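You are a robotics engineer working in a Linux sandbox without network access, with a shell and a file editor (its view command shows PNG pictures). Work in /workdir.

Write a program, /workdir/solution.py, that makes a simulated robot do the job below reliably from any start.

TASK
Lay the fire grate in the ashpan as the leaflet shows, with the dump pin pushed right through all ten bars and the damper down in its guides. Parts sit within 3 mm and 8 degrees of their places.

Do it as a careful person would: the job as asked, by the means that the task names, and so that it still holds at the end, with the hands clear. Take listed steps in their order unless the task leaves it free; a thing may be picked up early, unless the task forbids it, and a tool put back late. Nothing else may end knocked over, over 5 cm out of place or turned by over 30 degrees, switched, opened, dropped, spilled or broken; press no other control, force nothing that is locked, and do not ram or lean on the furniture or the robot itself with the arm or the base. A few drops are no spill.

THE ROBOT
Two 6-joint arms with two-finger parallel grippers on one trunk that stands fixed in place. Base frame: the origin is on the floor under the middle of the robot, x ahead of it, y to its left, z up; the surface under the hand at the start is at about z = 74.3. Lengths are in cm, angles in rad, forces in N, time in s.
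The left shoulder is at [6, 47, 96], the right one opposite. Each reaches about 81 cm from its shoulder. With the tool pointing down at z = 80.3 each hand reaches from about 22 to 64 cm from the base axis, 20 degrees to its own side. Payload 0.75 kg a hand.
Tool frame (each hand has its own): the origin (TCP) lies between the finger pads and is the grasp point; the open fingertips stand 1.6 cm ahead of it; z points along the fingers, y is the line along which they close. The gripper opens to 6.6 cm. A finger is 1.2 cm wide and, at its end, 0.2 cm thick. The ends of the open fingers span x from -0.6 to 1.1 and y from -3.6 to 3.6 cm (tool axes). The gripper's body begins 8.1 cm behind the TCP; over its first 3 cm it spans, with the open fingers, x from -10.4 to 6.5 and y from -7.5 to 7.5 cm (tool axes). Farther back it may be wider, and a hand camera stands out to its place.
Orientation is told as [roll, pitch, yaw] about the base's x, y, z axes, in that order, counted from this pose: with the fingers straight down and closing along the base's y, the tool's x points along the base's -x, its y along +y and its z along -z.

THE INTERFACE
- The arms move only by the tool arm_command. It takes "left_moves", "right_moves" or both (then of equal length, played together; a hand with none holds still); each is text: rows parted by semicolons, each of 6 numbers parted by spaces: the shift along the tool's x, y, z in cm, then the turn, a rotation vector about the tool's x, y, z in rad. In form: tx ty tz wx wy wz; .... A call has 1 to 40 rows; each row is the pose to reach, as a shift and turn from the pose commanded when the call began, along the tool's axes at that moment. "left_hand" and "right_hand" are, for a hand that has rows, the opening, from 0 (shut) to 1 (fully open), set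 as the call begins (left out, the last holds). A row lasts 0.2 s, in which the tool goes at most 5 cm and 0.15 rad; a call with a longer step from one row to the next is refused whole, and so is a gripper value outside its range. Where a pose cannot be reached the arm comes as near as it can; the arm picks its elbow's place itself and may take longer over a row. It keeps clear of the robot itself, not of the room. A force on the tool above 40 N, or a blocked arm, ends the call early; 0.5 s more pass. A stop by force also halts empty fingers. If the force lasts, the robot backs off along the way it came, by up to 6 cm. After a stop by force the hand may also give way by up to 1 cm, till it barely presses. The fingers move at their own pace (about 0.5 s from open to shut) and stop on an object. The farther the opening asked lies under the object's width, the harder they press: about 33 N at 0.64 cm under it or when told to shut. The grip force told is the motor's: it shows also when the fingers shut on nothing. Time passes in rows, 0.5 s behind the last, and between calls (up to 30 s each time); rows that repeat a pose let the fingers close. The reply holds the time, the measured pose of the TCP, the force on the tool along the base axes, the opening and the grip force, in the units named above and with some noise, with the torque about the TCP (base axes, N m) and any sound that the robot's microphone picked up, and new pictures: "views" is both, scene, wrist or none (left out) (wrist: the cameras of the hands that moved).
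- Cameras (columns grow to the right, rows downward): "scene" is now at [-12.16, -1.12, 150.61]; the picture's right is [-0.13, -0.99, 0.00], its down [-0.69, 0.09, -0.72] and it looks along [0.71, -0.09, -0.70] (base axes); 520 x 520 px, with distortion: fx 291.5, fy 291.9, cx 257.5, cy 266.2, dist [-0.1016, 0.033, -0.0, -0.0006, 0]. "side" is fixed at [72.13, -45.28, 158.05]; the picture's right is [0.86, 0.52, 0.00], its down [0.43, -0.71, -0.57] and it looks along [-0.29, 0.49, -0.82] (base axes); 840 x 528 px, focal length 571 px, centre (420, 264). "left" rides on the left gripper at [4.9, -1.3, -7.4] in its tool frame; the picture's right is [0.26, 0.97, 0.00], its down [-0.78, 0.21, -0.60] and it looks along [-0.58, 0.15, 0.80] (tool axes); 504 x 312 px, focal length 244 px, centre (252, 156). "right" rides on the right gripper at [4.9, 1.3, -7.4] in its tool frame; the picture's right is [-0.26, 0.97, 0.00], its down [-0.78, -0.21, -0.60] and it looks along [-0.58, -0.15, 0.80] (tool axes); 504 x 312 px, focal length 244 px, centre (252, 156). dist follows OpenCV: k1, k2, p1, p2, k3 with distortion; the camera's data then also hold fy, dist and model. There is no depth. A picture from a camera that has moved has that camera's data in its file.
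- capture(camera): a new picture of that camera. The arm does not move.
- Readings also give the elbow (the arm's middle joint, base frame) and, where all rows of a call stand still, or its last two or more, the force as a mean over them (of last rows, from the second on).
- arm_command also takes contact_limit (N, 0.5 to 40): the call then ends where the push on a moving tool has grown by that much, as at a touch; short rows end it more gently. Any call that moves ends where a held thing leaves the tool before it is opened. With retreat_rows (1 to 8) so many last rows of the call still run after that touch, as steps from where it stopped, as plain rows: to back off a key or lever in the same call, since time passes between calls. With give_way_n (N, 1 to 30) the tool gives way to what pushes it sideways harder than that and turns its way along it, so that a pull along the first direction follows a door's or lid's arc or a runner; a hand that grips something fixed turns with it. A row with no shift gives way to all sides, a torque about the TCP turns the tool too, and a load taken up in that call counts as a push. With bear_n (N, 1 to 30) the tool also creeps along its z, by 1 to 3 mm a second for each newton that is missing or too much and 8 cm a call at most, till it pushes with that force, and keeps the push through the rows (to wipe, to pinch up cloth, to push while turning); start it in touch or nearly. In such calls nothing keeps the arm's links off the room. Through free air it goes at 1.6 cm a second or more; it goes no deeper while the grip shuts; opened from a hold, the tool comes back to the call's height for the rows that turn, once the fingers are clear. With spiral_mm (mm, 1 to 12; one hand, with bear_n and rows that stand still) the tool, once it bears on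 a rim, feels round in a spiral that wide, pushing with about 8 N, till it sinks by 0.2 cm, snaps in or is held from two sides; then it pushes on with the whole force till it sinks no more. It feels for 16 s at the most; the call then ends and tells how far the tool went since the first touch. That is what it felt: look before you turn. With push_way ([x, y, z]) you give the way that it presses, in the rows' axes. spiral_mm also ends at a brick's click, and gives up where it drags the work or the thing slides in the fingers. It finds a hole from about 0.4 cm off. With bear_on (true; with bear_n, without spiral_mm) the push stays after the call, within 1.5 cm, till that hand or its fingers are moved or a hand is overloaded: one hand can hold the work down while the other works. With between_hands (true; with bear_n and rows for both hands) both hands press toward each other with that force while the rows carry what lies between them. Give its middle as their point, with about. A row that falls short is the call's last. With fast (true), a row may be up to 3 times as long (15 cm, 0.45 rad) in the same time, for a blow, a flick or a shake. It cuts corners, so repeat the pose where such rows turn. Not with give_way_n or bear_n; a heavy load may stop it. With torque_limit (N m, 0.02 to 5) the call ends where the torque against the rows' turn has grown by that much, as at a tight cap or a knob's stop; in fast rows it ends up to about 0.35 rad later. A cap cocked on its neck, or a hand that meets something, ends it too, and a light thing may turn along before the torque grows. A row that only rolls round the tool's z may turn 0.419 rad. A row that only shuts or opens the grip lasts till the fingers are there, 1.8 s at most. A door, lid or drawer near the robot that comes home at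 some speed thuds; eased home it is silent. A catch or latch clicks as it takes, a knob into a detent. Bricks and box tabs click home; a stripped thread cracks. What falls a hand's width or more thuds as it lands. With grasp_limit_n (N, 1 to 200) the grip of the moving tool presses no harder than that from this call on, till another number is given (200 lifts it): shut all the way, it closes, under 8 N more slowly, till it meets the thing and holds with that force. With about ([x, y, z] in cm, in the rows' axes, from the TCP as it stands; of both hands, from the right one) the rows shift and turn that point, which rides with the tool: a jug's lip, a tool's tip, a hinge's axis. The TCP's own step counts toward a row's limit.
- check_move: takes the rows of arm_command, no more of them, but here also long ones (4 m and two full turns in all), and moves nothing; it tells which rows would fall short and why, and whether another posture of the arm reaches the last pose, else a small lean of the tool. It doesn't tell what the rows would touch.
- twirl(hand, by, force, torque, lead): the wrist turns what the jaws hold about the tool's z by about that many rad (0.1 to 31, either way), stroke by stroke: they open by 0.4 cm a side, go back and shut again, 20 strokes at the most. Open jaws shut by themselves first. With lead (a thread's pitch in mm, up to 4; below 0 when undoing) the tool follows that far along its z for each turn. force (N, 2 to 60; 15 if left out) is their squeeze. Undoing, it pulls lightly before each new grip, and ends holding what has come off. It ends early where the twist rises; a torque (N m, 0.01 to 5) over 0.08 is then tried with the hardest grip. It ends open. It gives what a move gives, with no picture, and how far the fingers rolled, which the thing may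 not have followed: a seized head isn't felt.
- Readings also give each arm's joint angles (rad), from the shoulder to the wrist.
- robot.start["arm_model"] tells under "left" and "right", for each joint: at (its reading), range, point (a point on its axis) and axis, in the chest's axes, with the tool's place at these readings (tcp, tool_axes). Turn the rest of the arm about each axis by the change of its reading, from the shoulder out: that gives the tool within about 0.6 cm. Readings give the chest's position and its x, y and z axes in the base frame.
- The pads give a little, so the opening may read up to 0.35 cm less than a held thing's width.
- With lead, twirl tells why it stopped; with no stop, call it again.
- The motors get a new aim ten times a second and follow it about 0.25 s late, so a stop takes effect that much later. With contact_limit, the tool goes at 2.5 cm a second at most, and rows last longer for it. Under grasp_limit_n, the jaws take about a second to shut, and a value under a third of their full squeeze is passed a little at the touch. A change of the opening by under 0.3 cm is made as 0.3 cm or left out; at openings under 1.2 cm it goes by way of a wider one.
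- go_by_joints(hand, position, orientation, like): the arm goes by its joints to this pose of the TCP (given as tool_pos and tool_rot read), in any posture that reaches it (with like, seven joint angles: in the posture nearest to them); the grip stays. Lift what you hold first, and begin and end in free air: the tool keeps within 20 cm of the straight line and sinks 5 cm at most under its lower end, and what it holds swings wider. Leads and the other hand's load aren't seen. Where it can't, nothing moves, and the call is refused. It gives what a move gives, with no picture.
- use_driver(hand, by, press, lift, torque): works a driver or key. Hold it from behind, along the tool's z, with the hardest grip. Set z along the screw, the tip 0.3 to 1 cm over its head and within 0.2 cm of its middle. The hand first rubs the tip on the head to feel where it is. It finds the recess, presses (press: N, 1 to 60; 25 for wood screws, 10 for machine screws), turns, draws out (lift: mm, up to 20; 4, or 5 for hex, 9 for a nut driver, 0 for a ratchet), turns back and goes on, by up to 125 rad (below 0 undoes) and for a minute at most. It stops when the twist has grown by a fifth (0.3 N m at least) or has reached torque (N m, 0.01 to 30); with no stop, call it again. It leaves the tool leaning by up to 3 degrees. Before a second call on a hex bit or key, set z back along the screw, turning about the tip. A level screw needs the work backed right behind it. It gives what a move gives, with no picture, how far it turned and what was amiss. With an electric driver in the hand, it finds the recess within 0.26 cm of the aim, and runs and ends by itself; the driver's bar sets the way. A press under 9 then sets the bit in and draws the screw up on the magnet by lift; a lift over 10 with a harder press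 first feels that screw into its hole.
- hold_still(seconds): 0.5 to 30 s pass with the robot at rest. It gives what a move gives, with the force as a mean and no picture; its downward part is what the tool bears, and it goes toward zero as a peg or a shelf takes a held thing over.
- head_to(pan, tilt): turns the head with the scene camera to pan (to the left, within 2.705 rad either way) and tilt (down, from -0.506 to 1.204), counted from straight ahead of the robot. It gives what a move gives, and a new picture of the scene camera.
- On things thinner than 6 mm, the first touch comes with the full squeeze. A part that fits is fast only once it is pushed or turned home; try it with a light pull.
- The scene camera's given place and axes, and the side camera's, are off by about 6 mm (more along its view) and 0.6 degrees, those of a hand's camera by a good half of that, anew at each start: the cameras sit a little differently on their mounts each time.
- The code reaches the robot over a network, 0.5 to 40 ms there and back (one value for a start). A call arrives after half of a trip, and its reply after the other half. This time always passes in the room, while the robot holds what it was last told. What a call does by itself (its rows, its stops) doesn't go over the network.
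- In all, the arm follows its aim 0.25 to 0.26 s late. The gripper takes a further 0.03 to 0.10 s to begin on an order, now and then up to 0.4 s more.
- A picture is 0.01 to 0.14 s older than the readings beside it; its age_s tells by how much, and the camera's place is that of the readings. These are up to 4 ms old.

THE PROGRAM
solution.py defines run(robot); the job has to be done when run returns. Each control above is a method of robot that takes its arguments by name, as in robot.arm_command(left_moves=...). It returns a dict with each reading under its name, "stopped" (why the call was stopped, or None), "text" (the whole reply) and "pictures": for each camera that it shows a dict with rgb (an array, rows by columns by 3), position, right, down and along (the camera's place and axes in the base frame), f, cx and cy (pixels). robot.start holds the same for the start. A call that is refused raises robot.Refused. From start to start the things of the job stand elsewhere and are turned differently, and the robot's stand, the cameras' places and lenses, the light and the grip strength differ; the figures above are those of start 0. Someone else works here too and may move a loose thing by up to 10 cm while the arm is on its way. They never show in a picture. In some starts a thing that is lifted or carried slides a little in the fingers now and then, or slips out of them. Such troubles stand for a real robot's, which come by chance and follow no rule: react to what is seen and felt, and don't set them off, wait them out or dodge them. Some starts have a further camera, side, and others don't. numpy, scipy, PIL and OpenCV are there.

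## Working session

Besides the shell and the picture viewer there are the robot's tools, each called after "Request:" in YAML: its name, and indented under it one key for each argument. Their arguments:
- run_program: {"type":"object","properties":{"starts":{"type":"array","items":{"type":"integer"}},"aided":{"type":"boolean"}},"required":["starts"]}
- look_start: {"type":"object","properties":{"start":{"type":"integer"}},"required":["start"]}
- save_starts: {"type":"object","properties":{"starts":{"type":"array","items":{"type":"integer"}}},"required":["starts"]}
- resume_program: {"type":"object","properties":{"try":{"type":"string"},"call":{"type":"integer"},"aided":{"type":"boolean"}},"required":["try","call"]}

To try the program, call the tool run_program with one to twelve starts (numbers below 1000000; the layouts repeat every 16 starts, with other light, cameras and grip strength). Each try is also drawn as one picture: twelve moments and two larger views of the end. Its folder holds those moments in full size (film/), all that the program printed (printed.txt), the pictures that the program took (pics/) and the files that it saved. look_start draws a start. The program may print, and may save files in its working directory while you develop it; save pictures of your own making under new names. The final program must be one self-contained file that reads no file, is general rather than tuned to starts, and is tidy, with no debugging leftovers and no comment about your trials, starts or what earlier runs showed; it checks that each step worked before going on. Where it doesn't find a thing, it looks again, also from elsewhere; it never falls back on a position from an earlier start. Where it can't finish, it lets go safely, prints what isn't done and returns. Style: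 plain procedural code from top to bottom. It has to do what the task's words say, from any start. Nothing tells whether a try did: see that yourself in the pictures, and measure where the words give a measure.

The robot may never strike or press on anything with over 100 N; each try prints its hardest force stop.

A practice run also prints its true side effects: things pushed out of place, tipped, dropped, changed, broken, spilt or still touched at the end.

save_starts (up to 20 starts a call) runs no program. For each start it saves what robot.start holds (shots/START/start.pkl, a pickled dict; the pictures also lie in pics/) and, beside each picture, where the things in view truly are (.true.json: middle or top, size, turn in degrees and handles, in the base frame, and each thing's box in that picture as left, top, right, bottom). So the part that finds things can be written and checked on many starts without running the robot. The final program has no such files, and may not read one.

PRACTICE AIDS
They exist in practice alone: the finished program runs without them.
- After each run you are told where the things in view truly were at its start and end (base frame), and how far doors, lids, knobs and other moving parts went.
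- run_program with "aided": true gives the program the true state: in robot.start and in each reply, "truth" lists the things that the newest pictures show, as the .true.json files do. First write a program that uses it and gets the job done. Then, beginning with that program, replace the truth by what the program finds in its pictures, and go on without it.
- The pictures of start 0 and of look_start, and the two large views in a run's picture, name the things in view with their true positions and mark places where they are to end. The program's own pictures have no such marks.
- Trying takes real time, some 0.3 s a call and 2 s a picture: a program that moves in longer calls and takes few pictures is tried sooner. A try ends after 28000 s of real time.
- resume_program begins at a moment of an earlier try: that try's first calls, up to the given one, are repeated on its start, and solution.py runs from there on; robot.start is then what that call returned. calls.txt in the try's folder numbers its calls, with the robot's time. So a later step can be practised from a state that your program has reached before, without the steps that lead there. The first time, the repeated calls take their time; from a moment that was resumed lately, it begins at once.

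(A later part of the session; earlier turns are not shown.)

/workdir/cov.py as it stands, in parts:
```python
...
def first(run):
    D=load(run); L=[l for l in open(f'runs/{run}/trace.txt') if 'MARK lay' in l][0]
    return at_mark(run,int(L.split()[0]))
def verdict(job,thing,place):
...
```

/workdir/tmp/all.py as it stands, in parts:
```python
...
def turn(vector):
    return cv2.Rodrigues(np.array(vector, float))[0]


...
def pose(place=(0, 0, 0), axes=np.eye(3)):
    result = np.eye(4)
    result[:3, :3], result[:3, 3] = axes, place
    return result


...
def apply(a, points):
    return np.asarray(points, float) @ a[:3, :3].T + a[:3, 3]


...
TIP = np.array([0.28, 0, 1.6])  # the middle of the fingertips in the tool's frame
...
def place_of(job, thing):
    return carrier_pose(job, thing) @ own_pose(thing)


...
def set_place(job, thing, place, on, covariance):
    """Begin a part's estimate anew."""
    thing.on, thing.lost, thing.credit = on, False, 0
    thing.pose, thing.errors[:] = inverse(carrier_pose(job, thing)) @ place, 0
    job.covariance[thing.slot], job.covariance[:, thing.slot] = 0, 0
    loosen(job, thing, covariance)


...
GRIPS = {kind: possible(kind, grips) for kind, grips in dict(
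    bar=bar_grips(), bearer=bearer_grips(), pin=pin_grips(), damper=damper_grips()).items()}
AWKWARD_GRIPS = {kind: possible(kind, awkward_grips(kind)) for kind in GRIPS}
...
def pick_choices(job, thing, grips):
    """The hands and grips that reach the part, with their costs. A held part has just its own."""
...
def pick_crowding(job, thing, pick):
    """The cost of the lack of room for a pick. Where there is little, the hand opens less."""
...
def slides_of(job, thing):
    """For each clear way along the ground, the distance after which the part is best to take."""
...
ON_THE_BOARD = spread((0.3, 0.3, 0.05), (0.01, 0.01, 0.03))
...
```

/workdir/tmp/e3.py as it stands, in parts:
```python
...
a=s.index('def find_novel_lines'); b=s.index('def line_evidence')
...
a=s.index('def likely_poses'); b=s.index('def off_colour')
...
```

View /workdir/runs/042_start83/film.png

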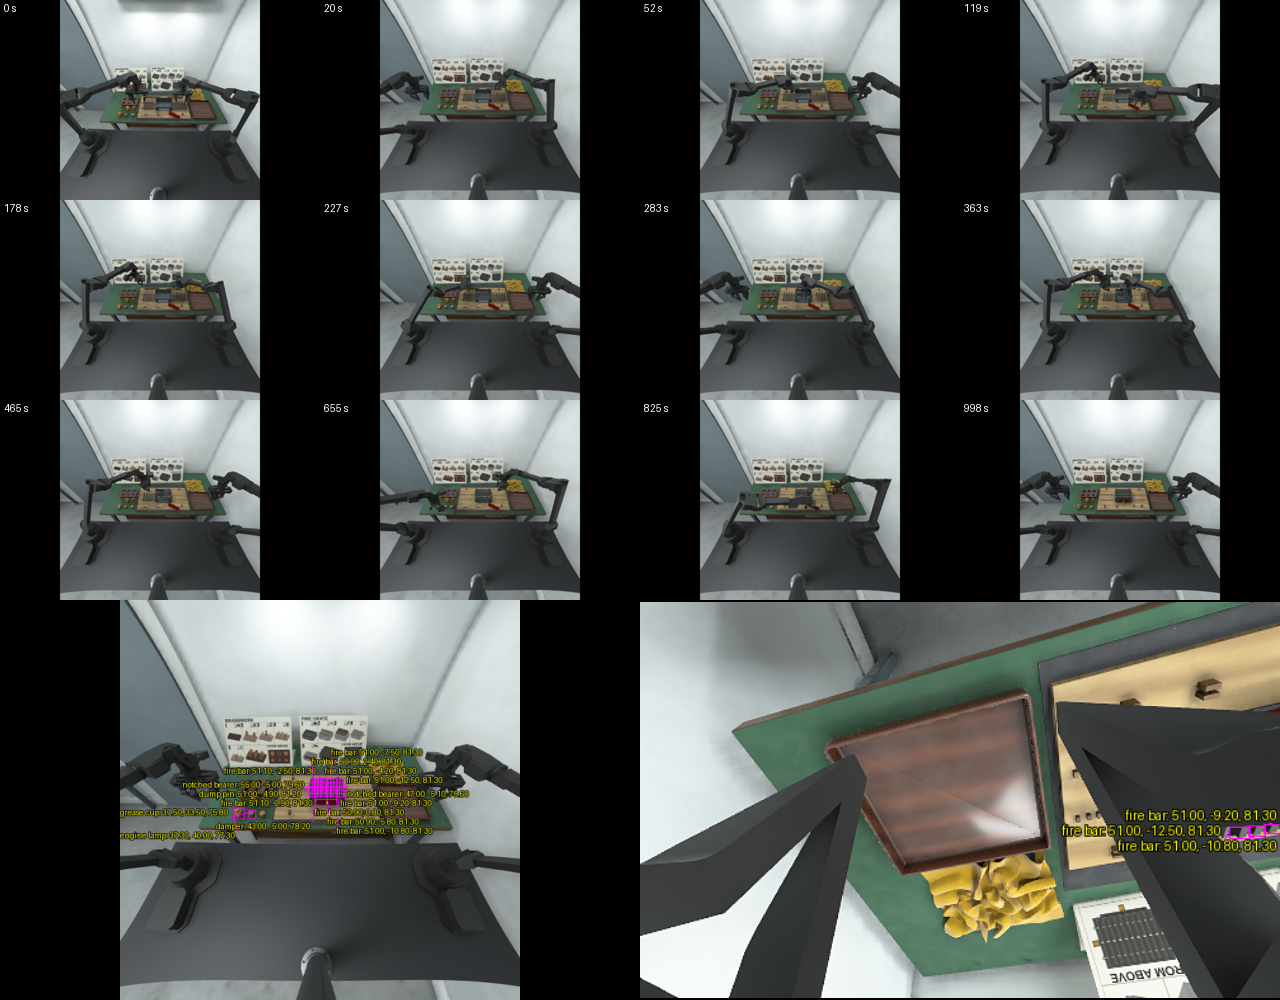

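```bash
cd /workdir; ./build.sh final; wc -l solution.py; awk 'length>100' solution.py; grep -n -i "print(\|open(\|pickle\|debug\|trial\|truth\|TODO\|start[0-9]\|earlier\|layout\|^import\|^from" solution.py; sed -n 1,40p solution.py; cat src/e_setup.py; grep -n "#" solution.py | grep -v "\-\-\-\-" | cut -c1-150
```

```text
2347 solution.py
7:from itertools import product
8:from types import SimpleNamespace as Record
10:import cv2
11:import numpy as np
12:from scipy.linalg import block_diag
13:from scipy.spatial import ConvexHull
14:from scipy.spatial.transform import Rotation
603:    """How well the picture shows each sample's edge, at each of its trial pixels."""
1349:    """A waiting arm creeps. Shift an earlier picture's place along with what that arm holds."""
2335:        print("Not done, still to be put in:",
2338:        print("The grate is laid, the pin pushed through and the damper down.")
2344:        print("Not done: the kit's board could not be made out, so nothing was laid.")
"""Lay the fire grate: two bearers, ten bars, the dump pin and the damper.

Every part has a model of convex solids. The hand cameras fit the models' edges to their
pictures, and one Kalman filter keeps the parts' places and the arms' errors. Places are told
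in the kit's frame: from the middle of the board's top, x away from the robot, y left, z up.
"""
from itertools import product
from types import SimpleNamespace as Record

import cv2
import numpy as np
from scipy.linalg import block_diag
from scipy.spatial import ConvexHull
from scipy.spatial.transform import Rotation

# ---------------------------------------------------------------- poses (4 x 4, cm and rad)

X, Y, Z = np.eye(3)
BOTH = (-1, 1)


def turn(vector):
    return cv2.Rodrigues(np.array(vector, float))[0]


def turn_of(matrix):
    return Rotation.from_matrix(matrix).as_rotvec()


def pose(place=(0, 0, 0), axes=np.eye(3)):
    result = np.eye(4)
    result[:3, :3], result[:3, 3] = axes, place
    return result


def turned(vector):
    return pose(axes=turn(vector))


def inverse(a):
# ---------------------------------------------------------------- setting up

# Where the board's holders would keep each kind of part. The cameras check every one.
HOLDERS = dict(pan=[pose()], bearer=[pose((12.5, y, 1.9)) for y in (-13.5, 13.5)],
               bar=[pose((0, y, 1.2)) for y in BAR_HOLDERS], pin=[pose((-12.6, 13.5, 1.7))],
               damper=[pose((-11.55, -15, 2.2), turn(-0.035 * Y))])
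BOARD_TOP = 75.5


def new_job(robot):
    job = Record(robot=robot, arms=[], things=[], dice=np.random.default_rng(0),
                 errors=np.zeros(138), covariance=np.zeros((138, 138)))
    for number, (name, side) in enumerate((("right", 1), ("left", -1))):
        model, slot = robot.start["arm_model"][name], slice(24 * number, 24 * number + 24)
        root = np.array(robot.start["chest position"]) + model["point"][1]
        job.arms.append(Record(name=name, side=side, root=root, slot=slot, errors=job.errors[slot],
                               limits=np.array(model["range"], float)[JOINTS], halted=False))
        job.covariance[slot, slot] = block_diag(
            np.diag([0.012, 0.008, 0.008, 0.035, 0.025, 0.06]) ** 2, spread(0.5, 0.005),
            spread(0.15, 0.005), REST_SPREAD)
    take_readings(job, robot.start)
    for arm in job.arms:
        told = view_of(robot.start["pictures"][arm.name]).told
        arm.mount = inverse(pose(arm.root) @ forward(arm, arm.joints)[0]) @ told
    for kind, places in HOLDERS.items():
        for place in places:
            first = 48 + 6 * len(job.things)
            thing = Record(name=f"{kind} {len(job.things)}", kind=kind, shape=SHAPES[kind],
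                           slot=slice(first, first + 6), errors=job.errors[first:first + 6],
                           shown=0, share=0, failures=0, missed=[], missing=False)
            job.things.append(thing)
            set_place(job, thing, place, None, spread(0.06, 0.006))
    job.pan = job.things[0]
    return job


def find_board(picture):
    """The board's pose in the base frame: where the most bare wood fills its outline."""
    xs, ys = np.arange(10, 100, 0.5), np.arange(-60, 60, 0.5)
    points = np.array([(x, y, BOARD_TOP) for x in xs for y in ys])
    axes = np.array([picture["right"], picture["down"], picture["along"]])
    lens = np.array([[picture["f"], 0, picture["cx"] - 0.5],
                     [0, picture.get("fy", picture["f"]), picture["cy"] - 0.5], [0, 0, 1]])
    pixels = cv2.projectPoints((points - picture["position"]) @ axes.T, 0 * X, 0 * X, lens,
                               np.array(picture.get("dist", np.zeros(5)), float))[0]
    plan = cv2.remap(picture["rgb"], pixels.reshape(len(xs), len(ys), 2).astype(np.float32), None,
                     cv2.INTER_LINEAR).astype(np.float32) + 8
    red, green, blue = plan.transpose(2, 0, 1)
    wood = np.float32((red > 1.15 * blue) & (red < 2.2 * blue) & (green > 0.76 * red)
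                      & (green < 1.02 * red) & (red > 70))
    best = (0, None)
    grid = np.stack(np.meshgrid(*[np.arange(-38, 38.1, 0.5)] * 2, indexing="ij"), 2)
    for yaw in np.arange(-0.6, 0.61, 0.02):
        outside = (np.abs(grid @ turn(Z * yaw)[:2, :2]) - (16, 27)).max(2)
        rim = np.float32(np.clip(-outside, -0.5, 0.5) * (np.abs(outside) < 3))
        score = cv2.filter2D(wood, -1, rim / rim.clip(0).sum(), borderType=cv2.BORDER_CONSTANT)
        row, column = np.unravel_index(score.argmax(), score.shape)
        if score.max() > best[0]:
            best = score.max(), pose((xs[row], ys[column], BOARD_TOP), turn(Z * yaw))
    return best[1] if best[0] > 0.35 else None


def place_kit(job, board):
    """Tell the arms' places in the kit's frame. What is wrong in the board's pose moves both."""
    moves = np.zeros((len(job.errors), 6))
    for arm in job.arms:
        arm.shoulder = inverse(board) @ pose(arm.root)
        moves[arm.slot][SHOULDER] = twists(-arm.shoulder[:3, 3])
    job.covariance += moves @ np.diag([1.2, 1.0, 0.3, 0.002, 0.002, 0.015]) ** 2 @ moves.T
    job.board = board
    job.board_drift = moves @ np.diag([0.012, 0.012, 0, 0, 0, 0.0004]) ** 2 @ moves.T


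78:# Rough colours of upward and of upright faces. They only tell which way an edge's contrast goes.
227:# Room that is left to what stands round the board, and to the robot's own stand.
237:TIP = np.array([0.28, 0, 1.6])  # the middle of the fingertips in the tool's frame
245:JOINTS = [0, 1, 3, 4, 5, 6]  # the readings that belong to real joints
248:# An arm's errors in the filter: joint offsets, the shoulder's place, the camera's place on the
249:# wrist, and a small rest that fades as the arm moves on.
252:SCATTER = np.array([0.8, 1.5, 2, 2, 2, 2]) * 1e-3  # how far a joint misses a small step
692:SEEN = 0.5  # the share of a part's edges that must show where they are expected
693:DISCREDITED = -25  # a part counts as gone when so many more of its edges failed to show than did
903:# Where the board's holders would keep each kind of part. The cameras check every one.
976:CARRIED = spread((0.3, 0.01, 0.3), (0.005, 0.05, 0.005))  # how a part may slide between the pads
1130:WAYS = 12  # the directions that lines in a picture are sorted into
1543:# The seats in the pan's frame, and where each kind of part hovers before it goes in.
1549:STANDOFF = 3.0  # how far back from a grip the fingers wait and look
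1979:# Where a part hovers over its seat, where it is aimed, within what tolerances, and how far from
1980:# the front the other hand watches.
2065:PIN_ENTRY = -9.0 * Y  # the first hole, from the pin's seatgrep: warning: stray \ before -
grep: warning: stray \ before -
grep: warning: stray \ before -
```

```bash
cd /workdir; cat > tmp/chk.py <<'E'
import ast,builtins,re,symtable
s=open('/workdir/solution.py').read(); t=ast.parse(s)
top=symtable.symtable(s,'s','exec'); G={x.get_name() for x in top.get_symbols() if x.is_assigned() or x.is_imported() or x.is_namespace()}
used=set()
def walk(tb):
    for x in tb.get_symbols():
        if x.is_referenced() and (x.is_global() or tb is top):
            used.add(x.get_name())
            if x.get_name() not in G and not hasattr(builtins,x.get_name()): print('undefined',x.get_name(),tb.get_name())
        if tb is not top and x.is_local() and not x.is_referenced() and x.get_name() not in('_','.0') and not any(x.get_name() in [y.get_name() for y in c.get_symbols()] or any(x.get_name() in [y.get_name() for y in d.get_symbols()] for d in c.get_children()) for c in tb.get_children()): print('unused local',x.get_name(),tb.get_name())
    for c in tb.get_children(): walk(c)
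walk(top); print('unused globals',G-used)
print('classes',[n.name for n in ast.walk(t) if isinstance(n,ast.ClassDef)])
E
python tmp/chk.py; tail -12 solution.py; cp solution.py tmp/final_043.py; md5sum solution.py
```

```text
unused local on solid
unused local outline plate_yz
unused local outline plate_xz
unused local outline mirrored
unused local middle mirrored
unused local axis rod
unused local through rod
unused local round_it rod
unused local spacing shape_of
unused local most stacked
unused local corner pan_solids
unused local side pan_solids
unused local tooth bearer_solids
unused local section finger_solids
unused local origin send
unused local smooth slopes_of
unused local light slopes_of
unused local gain slopes_of
unused local spacing outline
unused local tool finger_bodies
unused local opening finger_bodies
unused local without obstacles
unused local arm joint_path
unused local job vantage
unused local start poses_along
unused local run poses_along
unused local rolls poses_along
unused local angle poses_in_pinch
unused local job likely_poses
unused local views likely_poses
unused local sizes likely_poses
unused local axis rocked
unused local axis spots
unused local rest spots
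unused local kind possible
unused local arm crowding
unused local opening crowding
unused local tool pick_crowding
unused local grip way_in
unused local frame way_in
unused local hover way_in
unused local puts plan_for
unused local place regrip_cost
unused local release slide_damper
unused local distance survey
unused local taken open_seats
unused local kind choose_part
unused local kind rescue
unused globals {'possible', 'awkward_grips', 'run', 'hand_solids', 'finger_solids'}
classes []
              ", ".join(f"{kind} x {missing.count(kind)}" for kind in SEATS if kind in missing))
    else:
        print("The grate is laid, the pin pushed through and the damper down.")


def run(robot):
    job = new_job(robot)
    if not set_up(job):
        print("Not done: the kit's board could not be made out, so nothing was laid.")
        return
    assemble(job)
    wind_up(job)
fb468a204342731d3530ea46ddd19f01  solution.py
```

```bash
cd /workdir; cat > tmp/chk.py <<'E'
import ast,builtins
s=open('/workdir/solution.py').read(); t=ast.parse(s)
loads=lambda n:{x.id for x in ast.walk(n) if isinstance(x,ast.Name) and isinstance(x.ctx,ast.Load)}
def stores(n): return {x.id for x in ast.walk(n) if isinstance(x,ast.Name) and isinstance(x.ctx,ast.Store)}|{x.arg for x in ast.walk(n) if isinstance(x,ast.arg)}|{x.name for x in ast.walk(n) if isinstance(x,ast.FunctionDef) and x is not n}
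G=set()
for n in t.body:
    if isinstance(n,ast.FunctionDef): G.add(n.name)
    elif isinstance(n,(ast.Import,ast.ImportFrom)): G|={(a.asname or a.name) for a in n.names}
    else: G|=stores(n)
for n in t.body:
    if isinstance(n,ast.FunctionDef):
        u=stores(n)-loads(n)-{'_'}; d={x for x in loads(n)-stores(n)-G if not hasattr(builtins,x)}
        if u or d: print(n.name,'unused',u,'undefined',d)
print('unused globals',G-loads(t))
E
python tmp/chk.py; grep -n "vantage(" src/*.py
```

```text
vantage unused {'job'} undefined set()
slide_damper unused {'release'} undefined set()
unused globals set()
src/f_clear.py:127:def vantage(job, arm, target, wish, distance, around, room=2.5):
src/f_clear.py:149:    tool = vantage(job, arm, np.array(target, float), wish, distance, around, room)
src/h_skills.py:192:        post = vantage(job, watcher, target, wish, distance, around, 3.5)
```

```bash
cd /workdir; sed -i 's/vantage(job, /vantage(/' src/f_clear.py src/h_skills.py; ./build.sh final; python tmp/chk.py; grep -n "vantage(" solution.py; python -c "import solution"; cp solution.py tmp/final_043.py; md5sum solution.py
```

```text
slide_damper unused {'release'} undefined set()
unused globals set()
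1100:def vantage(arm, target, wish, distance, around, room=2.5):
1122:    tool = vantage(arm, np.array(target, float), wish, distance, around, room)
1958:        post = vantage(watcher, target, wish, distance, around, 3.5)
b7b944ff91adb214ad886c9a175cbaa1  solution.py
```

Request:
run_program:
  starts: [87,88,89,90,91,92,93,94,95,96,100,115]

```text
start 87: the program ran to its end; ended at 794 s after 462 calls; force stops 0; side effects: none; picture: runs/043_start87/film.png
truly, at the start (base frame, cm): notched bearer middle [58.5, 18.5, 77.4], turned -90.0 degrees; notched bearer middle [58.5, -8.5, 77.4], turned -90.0 degrees; fire bar middle [46.0, 17.8, 76.7], turned -90.0 degrees; fire bar middle [46.0, 20.7, 76.7], turned -90.0 degrees; fire bar middle [46.0, 23.6, 76.7], turned -90.0 degrees; fire bar middle [46.0, 26.5, 76.7], turned -90.0 degrees; fire bar middle [46.0, 29.4, 76.7], turned -90.0 degrees; fire bar middle [46.0, -7.8, 76.7], turned -90.0 degrees; fire bar middle [46.0, -10.7, 76.7], turned -90.0 degrees; fire bar middle [46.0, -13.6, 76.7], turned -90.0 degrees; fire bar middle [46.0, -16.5, 76.7], turned -90.0 degrees; fire bar middle [46.0, -19.4, 76.7], turned -90.0 degrees; damper middle [32.4, -3.1, 76.3], turned 58.0 degrees; dump pin middle [33.4, 18.5, 77.2], turned 0.0 degrees; safety valve middle [40.5, 36.5, 76.9], turned -90.0 degrees; ashpan middle [45.6, 5.0, 79.0], turned -90.0 degrees
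truly, at the end (base frame, cm): notched bearer middle [50.1, 5.1, 79.6], turned -90.0 degrees; notched bearer middle [42.1, 5.1, 79.6], turned -90.0 degrees; fire bar middle [46.0, 5.9, 81.3], turned -90.0 degrees; fire bar middle [46.0, 7.6, 81.3], turned -90.0 degrees; fire bar middle [46.0, 9.3, 81.3], turned -90.0 degrees; fire bar middle [46.0, 10.9, 81.3], turned -90.0 degrees; fire bar middle [46.0, 12.6, 81.3], turned -90.0 degrees; fire bar middle [46.1, 4.3, 81.3], turned -90.0 degrees; fire bar middle [46.2, 2.6, 81.3], turned -90.0 degrees; fire bar middle [46.0, 1.0, 81.3], turned -90.0 degrees; fire bar middle [46.1, -0.7, 81.3], turned -90.0 degrees; fire bar middle [46.2, -2.4, 81.3], turned -90.0 degrees; damper middle [38.1, 5.1, 78.2], turned -90.0 degrees; dump pin middle [46.1, 5.1, 81.2], turned 1.0 degrees; grease cup middle [32.5, 36.5, 75.8], turned -90.0 degrees; grease cup middle [32.5, 43.5, 75.8], turned -90.0 degrees
The grate is laid, the pin pushed through and the damper down.

start 88: the program ran to its end; ended at 766 s after 468 calls; force stops 0; side effects: none; picture: runs/043_start88/film.png
truly, at the start (base frame, cm): notched bearer middle [58.5, 8.5, 77.4], turned -90.0 degrees; notched bearer middle [58.5, -18.5, 77.4], turned -90.0 degrees; fire bar middle [46.0, 7.8, 76.7], turned -90.0 degrees; fire bar middle [46.0, 10.7, 76.7], turned -90.0 degrees; fire bar middle [46.0, 13.6, 76.7], turned -90.0 degrees; fire bar middle [46.0, 16.5, 76.7], turned -90.0 degrees; fire bar middle [46.0, 19.4, 76.7], turned -90.0 degrees; fire bar middle [46.0, -17.8, 76.7], turned -90.0 degrees; fire bar middle [46.0, -20.7, 76.7], turned -90.0 degrees; fire bar middle [46.0, -23.6, 76.7], turned -90.0 degrees;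 fire bar middle [46.0, -26.5, 76.7], turned -90.0 degrees; fire bar middle [52.8, -31.2, 76.7], turned -82.0 degrees; damper middle [33.4, -20.0, 77.7], turned -90.0 degrees; dump pin middle [33.4, 8.5, 77.2], turned 0.0 degrees; ashpan middle [45.6, -5.0, 79.0], turned -90.0 degrees; grate kit board middle [46.0, -5.0, 75.9], turned -90.0 degrees
truly, at the end (base frame, cm): notched bearer middle [42.0, -5.0, 79.6], turned -90.0 degrees; notched bearer middle [50.1, -5.0, 79.6], turned -90.0 degrees; fire bar middle [46.0, -4.2, 81.3], turned -90.0 degrees; fire bar middle [46.0, -2.5, 81.3], turned -90.0 degrees; fire bar middle [46.0, -0.9, 81.3], turned -90.0 degrees; fire bar middle [46.0, 0.8, 81.3], turned -90.0 degrees; fire bar middle [46.0, 2.5, 81.3], turned -90.0 degrees; fire bar middle [46.0, -5.8, 81.3], turned -90.0 degrees; fire bar middle [46.0, -7.5, 81.3], turned -90.0 degrees; fire bar middle [46.0, -9.2, 81.3], turned -90.0 degrees; fire bar middle [46.1, -10.9, 81.3], turned -90.0 degrees; fire bar middle [46.0, -12.5, 81.3], turned -90.0 degrees; damper middle [38.0, -5.1, 78.2], turned -90.0 degrees; dump pin middle [46.1, -4.9, 81.2], turned 0.0 degrees; engine lamp middle [32.3, 40.0, 77.3], turned -90.0 degrees; grease cup middle [32.5, 33.5, 75.8], turned -90.0 degrees
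The grate is laid, the pin pushed through and the damper down.

start 89: the program ran to its end; ended at 828 s after 473 calls; force stops 0; side effects: none; picture: runs/043_start89/film.png
truly, at the start (base frame, cm): notched bearer middle [58.5, 13.5, 77.4], turned -90.0 degrees; notched bearer middle [58.5, -13.5, 77.4], turned -90.0 degrees; fire bar middle [46.0, 12.8, 76.7], turned -90.0 degrees; fire bar middle [46.0, 15.7, 76.7], turned -90.0 degrees; fire bar middle [46.0, 18.6, 76.7], turned -90.0 degrees; fire bar middle [46.0, 21.5, 76.7], turned -90.0 degrees; fire bar middle [46.0, 24.4, 76.7], turned -90.0 degrees; fire bar middle [46.0, -12.8, 76.7], turned -90.0 degrees; fire bar middle [46.0, -15.7, 76.7], turned -90.0 degrees; fire bar middle [46.0, -18.6, 76.7], turned -90.0 degrees; fire bar middle [46.0, -21.5, 76.7], turned -90.0 degrees; fire bar middle [46.0, -24.4, 76.7], turned -90.0 degrees; damper middle [29.1, -11.4, 75.4], turned -125.0 degrees; dump pin middle [33.4, 13.5, 77.2], turned 0.0 degrees; safety valve middle [40.5, 31.5, 76.9], turned -90.0 degrees; grease cup middle [32.5, 31.5, 75.8], turned -90.0 degrees
truly, at the end (base frame, cm): notched bearer middle [42.1, 0.0, 79.6], turned -90.0 degrees; notched bearer middle [50.0, 0.0, 79.6], turned -90.0 degrees; fire bar middle [45.9, 0.8, 81.3], turned -90.0 degrees; fire bar middle [46.0, 2.5, 81.3], turned -90.0 degrees; fire bar middle [46.0, 4.1, 81.3], turned -90.0 degrees; fire bar middle [45.9, 5.9, 81.3], turned -90.0 degrees; fire bar middle [45.9, 7.5, 81.3], turned -90.0 degrees; fire bar middle [46.0, -0.9, 81.3], turned -90.0 degrees; fire bar middle [46.0, -2.5, 81.3], turned -90.0 degrees; fire bar middle [46.0, -4.1, 81.3], turned -90.0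 degrees; fire bar middle [46.1, -5.8, 81.3], turned -90.0 degrees; fire bar middle [46.1, -7.5, 81.3], turned -90.0 degrees; damper middle [38.0, 0.0, 78.2], turned -90.0 degrees; dump pin middle [46.0, 0.1, 81.2], turned 1.0 degrees; engine lamp middle [32.3, 45.0, 77.3], turned -90.0 degrees; grease cup middle [32.5, 38.5, 75.8], turned -90.0 degrees
The grate is laid, the pin pushed through and the damper down.

start 90: the program ran to its end; ended at 674 s after 437 calls; force stops 0; side effects: none; picture: runs/043_start90/film.png
truly, at the start (base frame, cm): notched bearer middle [58.5, 8.5, 77.4], turned -90.0 degrees; notched bearer middle [58.5, -18.5, 77.4], turned -90.0 degrees; fire bar middle [46.0, 7.8, 76.7], turned -90.0 degrees; fire bar middle [46.0, 10.7, 76.7], turned -90.0 degrees; fire bar middle [46.0, 13.6, 76.7], turned -90.0 degrees; fire bar middle [46.0, 16.5, 76.7], turned -90.0 degrees; fire bar middle [46.0, 19.4, 76.7], turned -90.0 degrees; fire bar middle [46.0, -17.8, 76.7], turned -90.0 degrees; fire bar middle [46.0, -20.7, 76.7], turned -90.0 degrees; fire bar middle [46.0, -23.6, 76.7], turned -90.0 degrees; fire bar middle [46.0, -26.5, 76.7], turned -90.0 degrees; fire bar middle [46.0, -29.4, 76.7], turned -90.0 degrees; damper middle [33.4, -20.0, 77.7], turned -90.0 degrees; dump pin middle [33.4, 8.5, 77.2], turned 0.0 degrees; grease cup middle [32.5, 26.5, 75.8], turned -90.0 degrees; safety valve middle [40.5, 26.5, 76.9], turned -90.0 degrees
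truly, at the end (base frame, cm): notched bearer middle [42.0, -5.0, 79.6], turned -90.0 degrees; notched bearer middle [50.0, -5.0, 79.6], turned -90.0 degrees; fire bar middle [46.0, -4.2, 81.3], turned -90.0 degrees; fire bar middle [46.0, -2.5, 81.3], turned -90.0 degrees; fire bar middle [46.0, -0.9, 81.3], turned -90.0 degrees; fire bar middle [46.0, 0.8, 81.3], turned -90.0 degrees; fire bar middle [45.9, 2.4, 81.3], turned -90.0 degrees; fire bar middle [46.1, -5.9, 81.3], turned -90.0 degrees; fire bar middle [46.0, -7.5, 81.3], turned -90.0 degrees; fire bar middle [46.1, -9.2, 81.3], turned -90.0 degrees; fire bar middle [46.1, -10.8, 81.3], turned -90.0 degrees; fire bar middle [46.0, -12.5, 81.3], turned -90.0 degrees; damper middle [38.0, -5.0, 78.2], turned -90.0 degrees; dump pin middle [46.1, -4.9, 81.2], turned -180.0 degrees; engine lamp middle [32.3, 40.0, 77.3], turned -90.0 degrees; grease cup middle [32.5, 33.5, 75.8], turned -90.0 degrees
The grate is laid, the pin pushed through and the damper down.

start 91: the program ran to its end; ended at 478 s after 161 calls; force stops 0; side effects: none; picture: runs/043_start91/film.png
truly, at the start (base frame, cm): notched bearer middle [63.5, 8.5, 77.4], turned -90.0 degrees; notched bearer middle [63.5, -18.5, 77.4], turned -90.0 degrees; fire bar middle [51.0, 7.8, 76.7], turned -90.0 degrees; fire bar middle [51.0, 10.7, 76.7], turned -90.0 degrees; fire bar middle [51.0, 13.6, 76.7], turned -90.0 degrees; fire bar middle [51.0, 16.5, 76.7], turned -90.0 degrees; fire bar middle [51.0, 19.4, 76.7], turned -90.0 degrees; fire bar middle [51.0, -17.8, 76.7], turned -90.0 degrees; fire bar middle [51.0, -20.7, 76.7], turned -90.0 degrees; fire bar middle [51.0, -23.6, 76.7], turned -90.0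 degrees; fire bar middle [51.0, -26.5, 76.7], turned -90.0 degrees; fire bar middle [51.0, -29.4, 76.7], turned -90.0 degrees; damper middle [34.8, -12.5, 75.4], turned -79.0 degrees; dump pin middle [38.4, 8.5, 77.2], turned 0.0 degrees; grease cup middle [37.5, 26.5, 75.8], turned -90.0 degrees; safety valve middle [45.5, 26.5, 76.9], turned -90.0 degrees
truly, at the end (base frame, cm): notched bearer middle [60.4, 3.7, 75.8], turned -83.0 degrees; notched bearer middle [55.0, -5.0, 79.6], turned -90.0 degrees; fire bar middle [51.0, 7.8, 76.7], turned -90.0 degrees; fire bar middle [51.0, 10.7, 76.7], turned -90.0 degrees; fire bar middle [51.0, 13.6, 76.7], turned -90.0 degrees; fire bar middle [51.0, 16.5, 76.7], turned -90.0 degrees; fire bar middle [51.0, 19.4, 76.7], turned -90.0 degrees; fire bar middle [51.0, -17.8, 76.7], turned -90.0 degrees; fire bar middle [51.0, -20.7, 76.7], turned -90.0 degrees; fire bar middle [51.0, -23.6, 76.7], turned -90.0 degrees; fire bar middle [51.0, -26.5, 76.7], turned -90.0 degrees; fire bar middle [51.0, -29.4, 76.7], turned -90.0 degrees; damper middle [34.8, -12.5, 75.4], turned -79.0 degrees; dump pin middle [38.4, 8.5, 77.2], turned 0.0 degrees; engine lamp middle [37.3, 40.0, 77.3], turned -90.0 degrees; grease cup middle [37.5, 33.5, 75.8], turned -90.0 degrees
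Not done, still to be put in: bearer x 1, bar x 10, pin x 1, damper x 1

start 92: the program ran to its end; ended at 820 s after 498 calls; force stops 0; side effects: none; picture: runs/043_start92/film.png
truly, at the start (base frame, cm): notched bearer middle [58.5, 18.5, 77.4], turned -90.0 degrees; notched bearer middle [58.5, -8.5, 77.4], turned -90.0 degrees; fire bar middle [46.0, 17.8, 76.7], turned -90.0 degrees; fire bar middle [46.0, 20.7, 76.7], turned -90.0 degrees; fire bar middle [46.0, 23.6, 76.7], turned -90.0 degrees; fire bar middle [46.0, 26.5, 76.7], turned -90.0 degrees; fire bar middle [46.0, 29.4, 76.7], turned -90.0 degrees; fire bar middle [46.0, -7.8, 76.7], turned -90.0 degrees; fire bar middle [46.0, -10.7, 76.7], turned -90.0 degrees; fire bar middle [46.0, -13.6, 76.7], turned -90.0 degrees; fire bar middle [46.0, -16.5, 76.7], turned -90.0 degrees; fire bar middle [46.0, -19.4, 76.7], turned -90.0 degrees; damper middle [33.5, -3.4, 76.3], turned 99.0 degrees; dump pin middle [33.4, 18.5, 77.2], turned 0.0 degrees; ashpan middle [45.6, 5.0, 79.0], turned -90.0 degrees; grate kit board middle [46.0, 5.0, 75.9], turned -90.0 degrees
truly, at the end (base frame, cm): notched bearer middle [50.0, 5.1, 79.6], turned -90.0 degrees; notched bearer middle [42.0, 5.1, 79.6], turned -90.0 degrees; fire bar middle [46.0, 5.9, 81.3], turned -90.0 degrees; fire bar middle [46.0, 7.5, 81.3], turned -90.0 degrees; fire bar middle [46.1, 9.3, 81.3], turned -90.0 degrees; fire bar middle [46.1, 10.9, 81.3], turned -90.0 degrees; fire bar middle [46.0, 12.5, 81.3], turned -90.0 degrees; fire bar middle [46.0, 4.2, 81.3], turned -90.0 degrees; fire bar middle [46.1, 2.6, 81.3], turned -90.0 degrees; fire bar middle [46.1, 0.9, 81.3], turned -90.0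 degrees; fire bar middle [46.0, -0.7, 81.3], turned -90.0 degrees; fire bar middle [46.0, -2.4, 81.3], turned -90.0 degrees; damper middle [38.0, 5.0, 78.2], turned -90.0 degrees; dump pin middle [46.0, 5.1, 81.2], turned 0.0 degrees; grease cup middle [32.5, 36.5, 75.8], turned -90.0 degrees; grease cup middle [32.5, 43.5, 75.8], turned -90.0 degrees
The grate is laid, the pin pushed through and the damper down.

start 93: the program ran to its end; ended at 906 s after 526 calls; force stops 0; side effects: none; picture: runs/043_start93/film.png
truly, at the start (base frame, cm): notched bearer middle [58.5, 13.5, 77.4], turned -90.0 degrees; notched bearer middle [58.5, -13.5, 77.4], turned -90.0 degrees; fire bar middle [46.0, 12.8, 76.7], turned -90.0 degrees; fire bar middle [46.0, 15.7, 76.7], turned -90.0 degrees; fire bar middle [46.0, 18.6, 76.7], turned -90.0 degrees; fire bar middle [46.0, 21.5, 76.7], turned -90.0 degrees; fire bar middle [46.0, 24.4, 76.7], turned -90.0 degrees; fire bar middle [46.0, -12.8, 76.7], turned -90.0 degrees; fire bar middle [46.0, -15.7, 76.7], turned -90.0 degrees; fire bar middle [46.0, -18.6, 76.7], turned -90.0 degrees; fire bar middle [46.0, -21.5, 76.7], turned -90.0 degrees; fire bar middle [46.0, -24.4, 76.7], turned -90.0 degrees; damper middle [33.4, -15.0, 77.7], turned -90.0 degrees; dump pin middle [33.4, 13.5, 77.2], turned 0.0 degrees; safety valve middle [40.5, 31.5, 76.9], turned -90.0 degrees; grease cup middle [32.5, 31.5, 75.8], turned -90.0 degrees
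truly, at the end (base frame, cm): notched bearer middle [50.1, 0.0, 79.6], turned -90.0 degrees; notched bearer middle [42.1, 0.0, 79.6], turned -90.0 degrees; fire bar middle [46.1, 0.8, 81.3], turned -90.0 degrees; fire bar middle [46.2, 2.5, 81.3], turned -90.0 degrees; fire bar middle [46.2, 4.2, 81.3], turned -90.0 degrees; fire bar middle [46.1, 5.8, 81.3], turned -90.0 degrees; fire bar middle [46.2, 7.5, 81.3], turned -90.0 degrees; fire bar middle [46.2, -0.8, 81.3], turned -90.0 degrees; fire bar middle [46.1, -2.5, 81.3], turned -90.0 degrees; fire bar middle [46.0, -4.1, 81.3], turned -90.0 degrees; fire bar middle [46.0, -7.5, 81.3], turned -90.0 degrees; fire bar middle [46.0, -5.8, 81.3], turned -90.0 degrees; damper middle [38.1, 0.0, 78.2], turned -90.0 degrees; dump pin middle [46.1, 0.1, 81.2], turned 0.0 degrees; engine lamp middle [32.3, 45.0, 77.3], turned -90.0 degrees; grease cup middle [32.5, 38.5, 75.8], turned -90.0 degrees
The grate is laid, the pin pushed through and the damper down.

start 94: the program ran to its end; ended at 1209 s after 663 calls; force stops 0; side effects: none; picture: runs/043_start94/film.png
truly, at the start (base frame, cm): notched bearer middle [58.5, 13.5, 77.4], turned -90.0 degrees; notched bearer middle [58.5, -13.5, 77.4], turned -90.0 degrees; fire bar middle [46.0, 12.8, 76.7], turned -90.0 degrees; fire bar middle [46.0, 15.7, 76.7], turned -90.0 degrees; fire bar middle [46.0, 18.6, 76.7], turned -90.0 degrees; fire bar middle [46.0, 21.5, 76.7], turned -90.0 degrees; fire bar middle [46.0, 24.4, 76.7], turned -90.0 degrees; fire bar middle [43.2, -11.2, 76.7], turned 92.0 degrees; fire bar middle [46.0, -15.7, 76.7], turned -90.0 degrees; fire bar middle [46.0, -18.6, 76.7], turned -90.0 degrees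; fire bar middle [46.0, -21.5, 76.7], turned -90.0 degrees; fire bar middle [46.0, -24.4, 76.7], turned -90.0 degrees; damper middle [33.4, -15.0, 77.7], turned -90.0 degrees; dump pin middle [33.4, 13.5, 77.2], turned 0.0 degrees; ashpan middle [45.6, 0.0, 79.0], turned -90.0 degrees; grate kit board middle [46.0, 0.0, 75.9], turned -90.0 degrees
truly, at the end (base frame, cm): notched bearer middle [42.1, 0.1, 79.6], turned -90.0 degrees; notched bearer middle [50.1, 0.1, 79.6], turned -90.0 degrees; fire bar middle [46.0, 1.0, 81.3], turned -90.0 degrees; fire bar middle [46.1, 2.6, 81.3], turned -90.0 degrees; fire bar middle [46.0, 4.3, 81.3], turned -90.0 degrees; fire bar middle [46.2, 7.6, 81.3], turned -89.0 degrees; fire bar middle [46.2, 6.0, 81.3], turned -90.0 degrees; fire bar middle [46.2, -0.7, 81.3], turned 90.0 degrees; fire bar middle [46.1, -2.4, 81.3], turned -90.0 degrees; fire bar middle [46.1, -4.0, 81.3], turned -90.0 degrees; fire bar middle [46.1, -5.7, 81.3], turned -90.0 degrees; fire bar middle [46.1, -7.3, 81.3], turned -90.0 degrees; damper middle [38.1, 0.1, 78.2], turned -90.0 degrees; dump pin middle [46.2, 0.2, 81.2], turned -180.0 degrees; engine lamp middle [32.3, 45.0, 77.3], turned -90.0 degrees; grease cup middle [32.5, 38.5, 75.8], turned -90.0 degrees
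The grate is laid, the pin pushed through and the damper down.

start 95: the program ran to its end; ended at 1068 s after 562 calls; force stops 0; side effects: none; picture: runs/043_start95/film.png
truly, at the start (base frame, cm): notched bearer middle [58.5, 18.5, 77.4], turned -90.0 degrees; notched bearer middle [58.5, -8.5, 77.4], turned -90.0 degrees; fire bar middle [46.0, 17.8, 76.7], turned -90.0 degrees; fire bar middle [46.0, 20.7, 76.7], turned -90.0 degrees; fire bar middle [46.0, 23.6, 76.7], turned -90.0 degrees; fire bar middle [46.0, 26.5, 76.7], turned -90.0 degrees; fire bar middle [46.0, 29.4, 76.7], turned -90.0 degrees; fire bar middle [46.0, -7.8, 76.7], turned -90.0 degrees; fire bar middle [46.0, -10.7, 76.7], turned -90.0 degrees; fire bar middle [46.0, -13.6, 76.7], turned -90.0 degrees; fire bar middle [46.0, -16.5, 76.7], turned -90.0 degrees; fire bar middle [46.0, -19.4, 76.7], turned -90.0 degrees; damper middle [33.6, -2.6, 77.7], turned -92.0 degrees; dump pin middle [33.4, 18.5, 77.2], turned 0.0 degrees; safety valve middle [40.5, 36.5, 76.9], turned -90.0 degrees; engine lamp middle [40.3, 43.5, 77.3], turned -90.0 degrees
truly, at the end (base frame, cm): notched bearer middle [50.0, 5.0, 79.6], turned -90.0 degrees; notched bearer middle [42.0, 5.0, 79.6], turned -90.0 degrees; fire bar middle [46.0, -2.4, 81.3], turned -90.0 degrees; fire bar middle [46.1, 5.8, 81.3], turned -90.0 degrees; fire bar middle [46.0, 7.6, 81.3], turned -90.0 degrees; fire bar middle [46.0, 9.2, 81.3], turned -90.0 degrees; fire bar middle [46.0, 10.8, 81.3], turned -90.0 degrees; fire bar middle [46.0, 4.2, 81.3], turned -90.0 degrees; fire bar middle [46.0, 2.5, 81.3], turned -90.0 degrees; fire bar middle [46.1, 12.5, 81.3], turned -90.0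 degrees; fire bar middle [46.0, 0.9, 81.3], turned -90.0 degrees; fire bar middle [46.0, -0.8, 81.3], turned -90.0 degrees; damper middle [38.1, 5.0, 78.2], turned -90.0 degrees; dump pin middle [46.1, 5.1, 81.2], turned 0.0 degrees; grease cup middle [32.5, 36.5, 75.8], turned -90.0 degrees; grease cup middle [32.5, 43.5, 75.8], turned -90.0 degrees
The grate is laid, the pin pushed through and the damper down.

start 96: the program ran to its end; ended at 783 s after 476 calls; force stops 0; side effects: none; picture: runs/043_start96/film.png
truly, at the start (base frame, cm): notched bearer middle [58.5, 13.5, 77.4], turned -90.0 degrees; notched bearer middle [58.5, -13.5, 77.4], turned -90.0 degrees; fire bar middle [46.0, 12.8, 76.7], turned -90.0 degrees; fire bar middle [46.0, 15.7, 76.7], turned -90.0 degrees; fire bar middle [46.0, 18.6, 76.7], turned -90.0 degrees; fire bar middle [46.0, 21.5, 76.7], turned -90.0 degrees; fire bar middle [46.0, 24.4, 76.7], turned -90.0 degrees; fire bar middle [46.0, -12.8, 76.7], turned -90.0 degrees; fire bar middle [46.0, -15.7, 76.7], turned -90.0 degrees; fire bar middle [46.0, -18.6, 76.7], turned -90.0 degrees; fire bar middle [46.0, -21.5, 76.7], turned -90.0 degrees; fire bar middle [46.0, -24.4, 76.7], turned -90.0 degrees; damper middle [32.9, -10.9, 77.4], turned 52.0 degrees; dump pin middle [33.4, 13.5, 77.2], turned 0.0 degrees; ashpan middle [45.6, 0.0, 79.0], turned -90.0 degrees; grate kit board middle [46.0, 0.0, 75.9], turned -90.0 degrees
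truly, at the end (base frame, cm): notched bearer middle [50.0, 0.0, 79.6], turned -90.0 degrees; notched bearer middle [42.1, 0.0, 79.6], turned -90.0 degrees; fire bar middle [46.0, 0.9, 81.3], turned -90.0 degrees; fire bar middle [46.0, 2.5, 81.3], turned -90.0 degrees; fire bar middle [46.0, 4.1, 81.3], turned -90.0 degrees; fire bar middle [45.9, 5.9, 81.3], turned -90.0 degrees; fire bar middle [45.9, 7.5, 81.3], turned 90.0 degrees; fire bar middle [46.1, -0.8, 81.3], turned -90.0 degrees; fire bar middle [46.1, -2.4, 81.3], turned -90.0 degrees; fire bar middle [46.1, -4.1, 81.3], turned -90.0 degrees; fire bar middle [46.1, -5.8, 81.3], turned -90.0 degrees; fire bar middle [46.1, -7.4, 81.3], turned -90.0 degrees; damper middle [38.0, 0.0, 78.2], turned -90.0 degrees; dump pin middle [46.0, 0.1, 81.2], turned 1.0 degrees; engine lamp middle [32.3, 45.0, 77.3], turned -90.0 degrees; grease cup middle [32.5, 38.5, 75.8], turned -90.0 degrees
The grate is laid, the pin pushed through and the damper down.

start 100: the program ran to its end; ended at 1313 s after 637 calls; force stops 33, the hardest at 40 N; side effects: none; picture: runs/043_start100/film.png
truly, at the start (base frame, cm): notched bearer middle [68.5, 18.5, 77.4], turned -90.0 degrees; notched bearer middle [68.5, -8.5, 77.4], turned -90.0 degrees; fire bar middle [56.0, 17.8, 76.7], turned -90.0 degrees; fire bar middle [56.0, 20.7, 76.7], turned -90.0 degrees; fire bar middle [56.0, 23.6, 76.7], turned -90.0 degrees; fire bar middle [56.0, 26.5, 76.7], turned -90.0 degrees; fire bar middle [56.0, 29.4, 76.7], turned -90.0 degrees; fire bar middle [56.0, -7.8, 76.7], turned -90.0 degrees; fire bar middle [56.0, -10.7, 76.7], turned -90.0 degrees; fire bar middle [56.0, -13.6, 76.7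], turned -90.0 degrees; fire bar middle [56.0, -16.5, 76.7], turned -90.0 degrees; fire bar middle [56.0, -19.4, 76.7], turned -90.0 degrees; damper middle [37.5, -2.6, 75.1], turned -110.0 degrees; dump pin middle [43.4, 18.5, 77.2], turned 0.0 degrees; ashpan middle [55.6, 5.0, 79.0], turned -90.0 degrees; grate kit board middle [56.0, 5.0, 75.9], turned -90.0 degrees
truly, at the end (base frame, cm): notched bearer middle [60.2, 5.2, 79.6], turned -90.0 degrees; notched bearer middle [52.2, 5.2, 79.6], turned -90.0 degrees; fire bar middle [56.1, 2.8, 81.3], turned -90.0 degrees; fire bar middle [56.1, 6.1, 81.3], turned -90.0 degrees; fire bar middle [56.1, 7.7, 81.3], turned -90.0 degrees; fire bar middle [56.2, 9.4, 81.3], turned -90.0 degrees; fire bar middle [56.3, 11.0, 81.3], turned -90.0 degrees; fire bar middle [56.1, 4.4, 81.3], turned -90.0 degrees; fire bar middle [56.1, 1.1, 81.3], turned -90.0 degrees; fire bar middle [56.1, -0.5, 81.3], turned -90.0 degrees; fire bar middle [56.1, -2.3, 81.3], turned -90.0 degrees; fire bar middle [56.1, 12.7, 81.3], turned 90.0 degrees; damper middle [48.1, 5.3, 78.2], turned -90.0 degrees; dump pin middle [56.2, 5.3, 81.2], turned 0.0 degrees; grease cup middle [42.5, 43.5, 75.8], turned -90.0 degrees; grease cup middle [42.5, 36.5, 75.8], turned -90.0 degrees
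The grate is laid, the pin pushed through and the damper down.

start 115: the program ran to its end; ended at 1109 s after 579 calls; force stops 0; side effects: none; picture: runs/043_start115/film.png
truly, at the start (base frame, cm): notched bearer middle [63.5, 8.5, 77.4], turned -90.0 degrees; notched bearer middle [63.5, -18.5, 77.4], turned -90.0 degrees; fire bar middle [51.0, 7.8, 76.7], turned -90.0 degrees; fire bar middle [51.0, 10.7, 76.7], turned -90.0 degrees; fire bar middle [51.0, 13.6, 76.7], turned -90.0 degrees; fire bar middle [51.0, 16.5, 76.7], turned -90.0 degrees; fire bar middle [48.3, 23.4, 74.6], turned 90.0 degrees; fire bar middle [51.0, -17.8, 76.7], turned -90.0 degrees; fire bar middle [51.0, -20.7, 76.7], turned -90.0 degrees; fire bar middle [51.0, -23.6, 76.7], turned -90.0 degrees; fire bar middle [51.0, -26.5, 76.7], turned -90.0 degrees; fire bar middle [51.0, -29.4, 76.7], turned -90.0 degrees; damper middle [38.0, -15.4, 77.4], turned 59.0 degrees; dump pin middle [38.4, 8.5, 77.2], turned 0.0 degrees; grease cup middle [37.5, 26.5, 75.8], turned -90.0 degrees; safety valve middle [45.5, 26.5, 76.9], turned -90.0 degrees
truly, at the end (base frame, cm): notched bearer middle [47.0, -5.0, 79.6], turned -90.0 degrees; notched bearer middle [55.0, -5.0, 79.6], turned -90.0 degrees; fire bar middle [51.1, -4.2, 81.3], turned -90.0 degrees; fire bar middle [51.1, -2.5, 81.3], turned -90.0 degrees; fire bar middle [51.0, -0.8, 81.3], turned -90.0 degrees; fire bar middle [51.0, 0.8, 81.3], turned -90.0 degrees; fire bar middle [51.1, 2.5, 81.3], turned 90.0 degrees; fire bar middle [51.0, -5.9, 81.3], turned -90.0 degrees; fire bar middle [51.0, -7.5, 81.3], turned -90.0 degrees; fire bar middle [51.0, -9.1, 81.3], turned -90.0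 degrees; fire bar middle [51.0, -10.9, 81.3], turned -90.0 degrees; fire bar middle [51.0, -12.5, 81.3], turned -90.0 degrees; damper middle [43.0, -5.0, 78.2], turned -90.0 degrees; dump pin middle [51.1, -4.9, 81.2], turned 180.0 degrees; engine lamp middle [37.3, 40.0, 77.3], turned -90.0 degrees; grease cup middle [37.5, 33.5, 75.8], turned -90.0 degrees
The grate is laid, the pin pushed through and the damper down.
```

```bash
cd /workdir; ls runs/043_start91/pics | grep png | tr '\n' ' ' | cut -c1-1500; echo; sed -n '60,84p' runs/043_start91/calls.txt | cut -c1-110; cat > v2.py <<'E'
exec(open('cov.py').read().split('for run in')[0])
job=first('039_start75'); t=job.things[2]; print(place_of(job,t)[:3,3])
for a in (-1,1):
    place=pose((9.4,8.7,0.3),turn(Z*0.122)@turn(Y*a*np.pi/2))
    print(a,verdict(job,t,place))
    set_place(job,t,place,None,ON_THE_BOARD)
    picks=pick_choices(job,t,GRIPS['bearer']+AWKWARD_GRIPS['bearer']); print(len(picks))
    for p in sorted(picks,key=lambda p:p.cost)[:8]: print(p.arm.name,round(p.cost,1),round(pick_crowding(job,t,p),1),'w',p.grip.width,'head',p.grip.tool[:3,2],'close',p.grip.tool[:3,1],'tip',apply(p.grip.tool,TIP))
    print([(s.way,s.distance,s.cost) for s in slides_of(job,t)])
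E
python v2.py
```

```text
000_left.png 000_right.png 000_scene.png 000_side.png 001_scene.png 009_right.png 011_right.png 014_right.png 016_right.png 019_right.png 023_left.png 026_left.png 028_left.png 031_left.png 033_left.png 037_right.png 041_right.png 044_right.png 046_right.png 049_right.png 051_right.png 054_right.png 058_right.png 060_right.png 065_right.png 069_left.png 070_right.png 079_left.png 080_right.png 086_left.png 087_right.png 091_left.png 092_right.png 095_left.png 096_right.png 101_left.png 104_left.png 111_left.png 122_left.png 126_left.png 129_left.png 133_left.png 136_left.png 139_left.png 143_left.png 146_left.png 149_left.png 153_left.png 156_left.png 160_left.png 163_left.png 166_left.png 169_left.png 172_left.png 176_left.png 179_left.png 182_left.png 185_left.png 189_left.png 191_left.png 

60 156.2 s arm_command
61 157.4 s arm_command
62 158.6 s arm_command
63 158.6 s capture
64 158.6 s capture
65 160.5 s arm_command
66 161.7 s arm_command
67 162.8 s arm_command
68 164.0 s arm_command
69 165.1 s arm_command
70 165.2 s capture
71 165.2 s capture
72 168.2 s arm_command
73 169.6 s arm_command
74 169.6 s capture
75 169.6 s capture
76 171.9 s arm_command
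77 173.9 s arm_command
78 173.9 s capture
79 173.9 s capture
80 180.1 s arm_command
81 181.2 s arm_command
82 185.2 s arm_command
83 185.2 s capture
84 187.2 s arm_command
[12.474 13.484  1.916]
-1 -
46
left 3.2 inf w 4.02 head [-0.5    0.    -0.866] close [0. 1. 0.] tip [0.   1.66 0.9 ]
left 3.3 inf w 4.02 head [-0.616  0.    -0.788] close [0. 1. 0.] tip [0.   1.66 1.05]
left 3.3 inf w 4.02 head [-0.616  0.    -0.788] close [ 0. -1.  0.] tip [0.   1.66 1.05]
left 3.7 inf w 4.02 head [-0.5    0.    -0.866] close [ 0. -1.  0.] tip [0.   3.32 0.9 ]
left 3.8 inf w 4.02 head [-0.5    0.    -0.866] close [0. 1. 0.] tip [0.   3.32 0.9 ]
left 3.8 inf w 4.02 head [-0.616  0.    -0.788] close [ 0. -1.  0.] tip [0.   3.32 1.05]
left 3.8 inf w 4.02 head [-0.616  0.    -0.788] close [0. 1. 0.] tip [0.   3.32 1.05]
left 3.9 inf w 4.02 head [-0.707  0.    -0.707] close [0. 1. 0.] tip [0.   3.32 1.05]
[]
1 -
8
left 5.1 inf w 0.6 head [ 0.    -0.342  0.94 ] close [-1.  0.  0.] tip [ 0.   0.  -0.9]
left 5.9 inf w 3.8 head [ 0.788 -0.616  0.   ] close [ 0.  0. -1.] tip [0.15 3.32 0.  ]
left 6.1 inf w 0.6 head [0. 0. 1.] close [-1.  0.  0.] tip [ 0.    3.32 -0.9 ]
left 6.2 inf w 0.6 head [ 0.    -0.342  0.94 ] close [-1.  0.  0.] tip [ 0.   -3.32 -0.9 ]
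right 6.3 inf w 0.6 head [0.    0.342 0.94 ] close [1. 0. 0.] tip [ 0.   0.  -0.9]
left 6.6 inf w 0.6 head [ 0.    -0.342  0.94 ] close [-1.  0.  0.] tip [ 0.    3.32 -0.9 ]
right 7.0 inf w 0.6 head [0.    0.616 0.788] close [-1.  0.  0.] tip [ 0.   -3.32 -0.9 ]
left 7.1 inf w 0.6 head [ 0.    -0.342  0.94 ] close [1. 0. 0.] tip [ 0.    3.32 -0.9 ]
[(array([-0.122,  0.993,  0.   ]), np.float64(4.5), np.float64(8.128736848647044))]
```

```bash
cd /workdir; python - <<'E'
import cv2,numpy as np
ims=[cv2.imread('runs/043_start91/pics/%s_left.png'%n)[::-1,::-1] for n in ('122','126','129','133','136','139')]
cv2.imwrite('tmp/m.png',np.vstack([np.hstack(ims[:3]),np.hstack(ims[3:])]))
E
```

```text
(no output)
```

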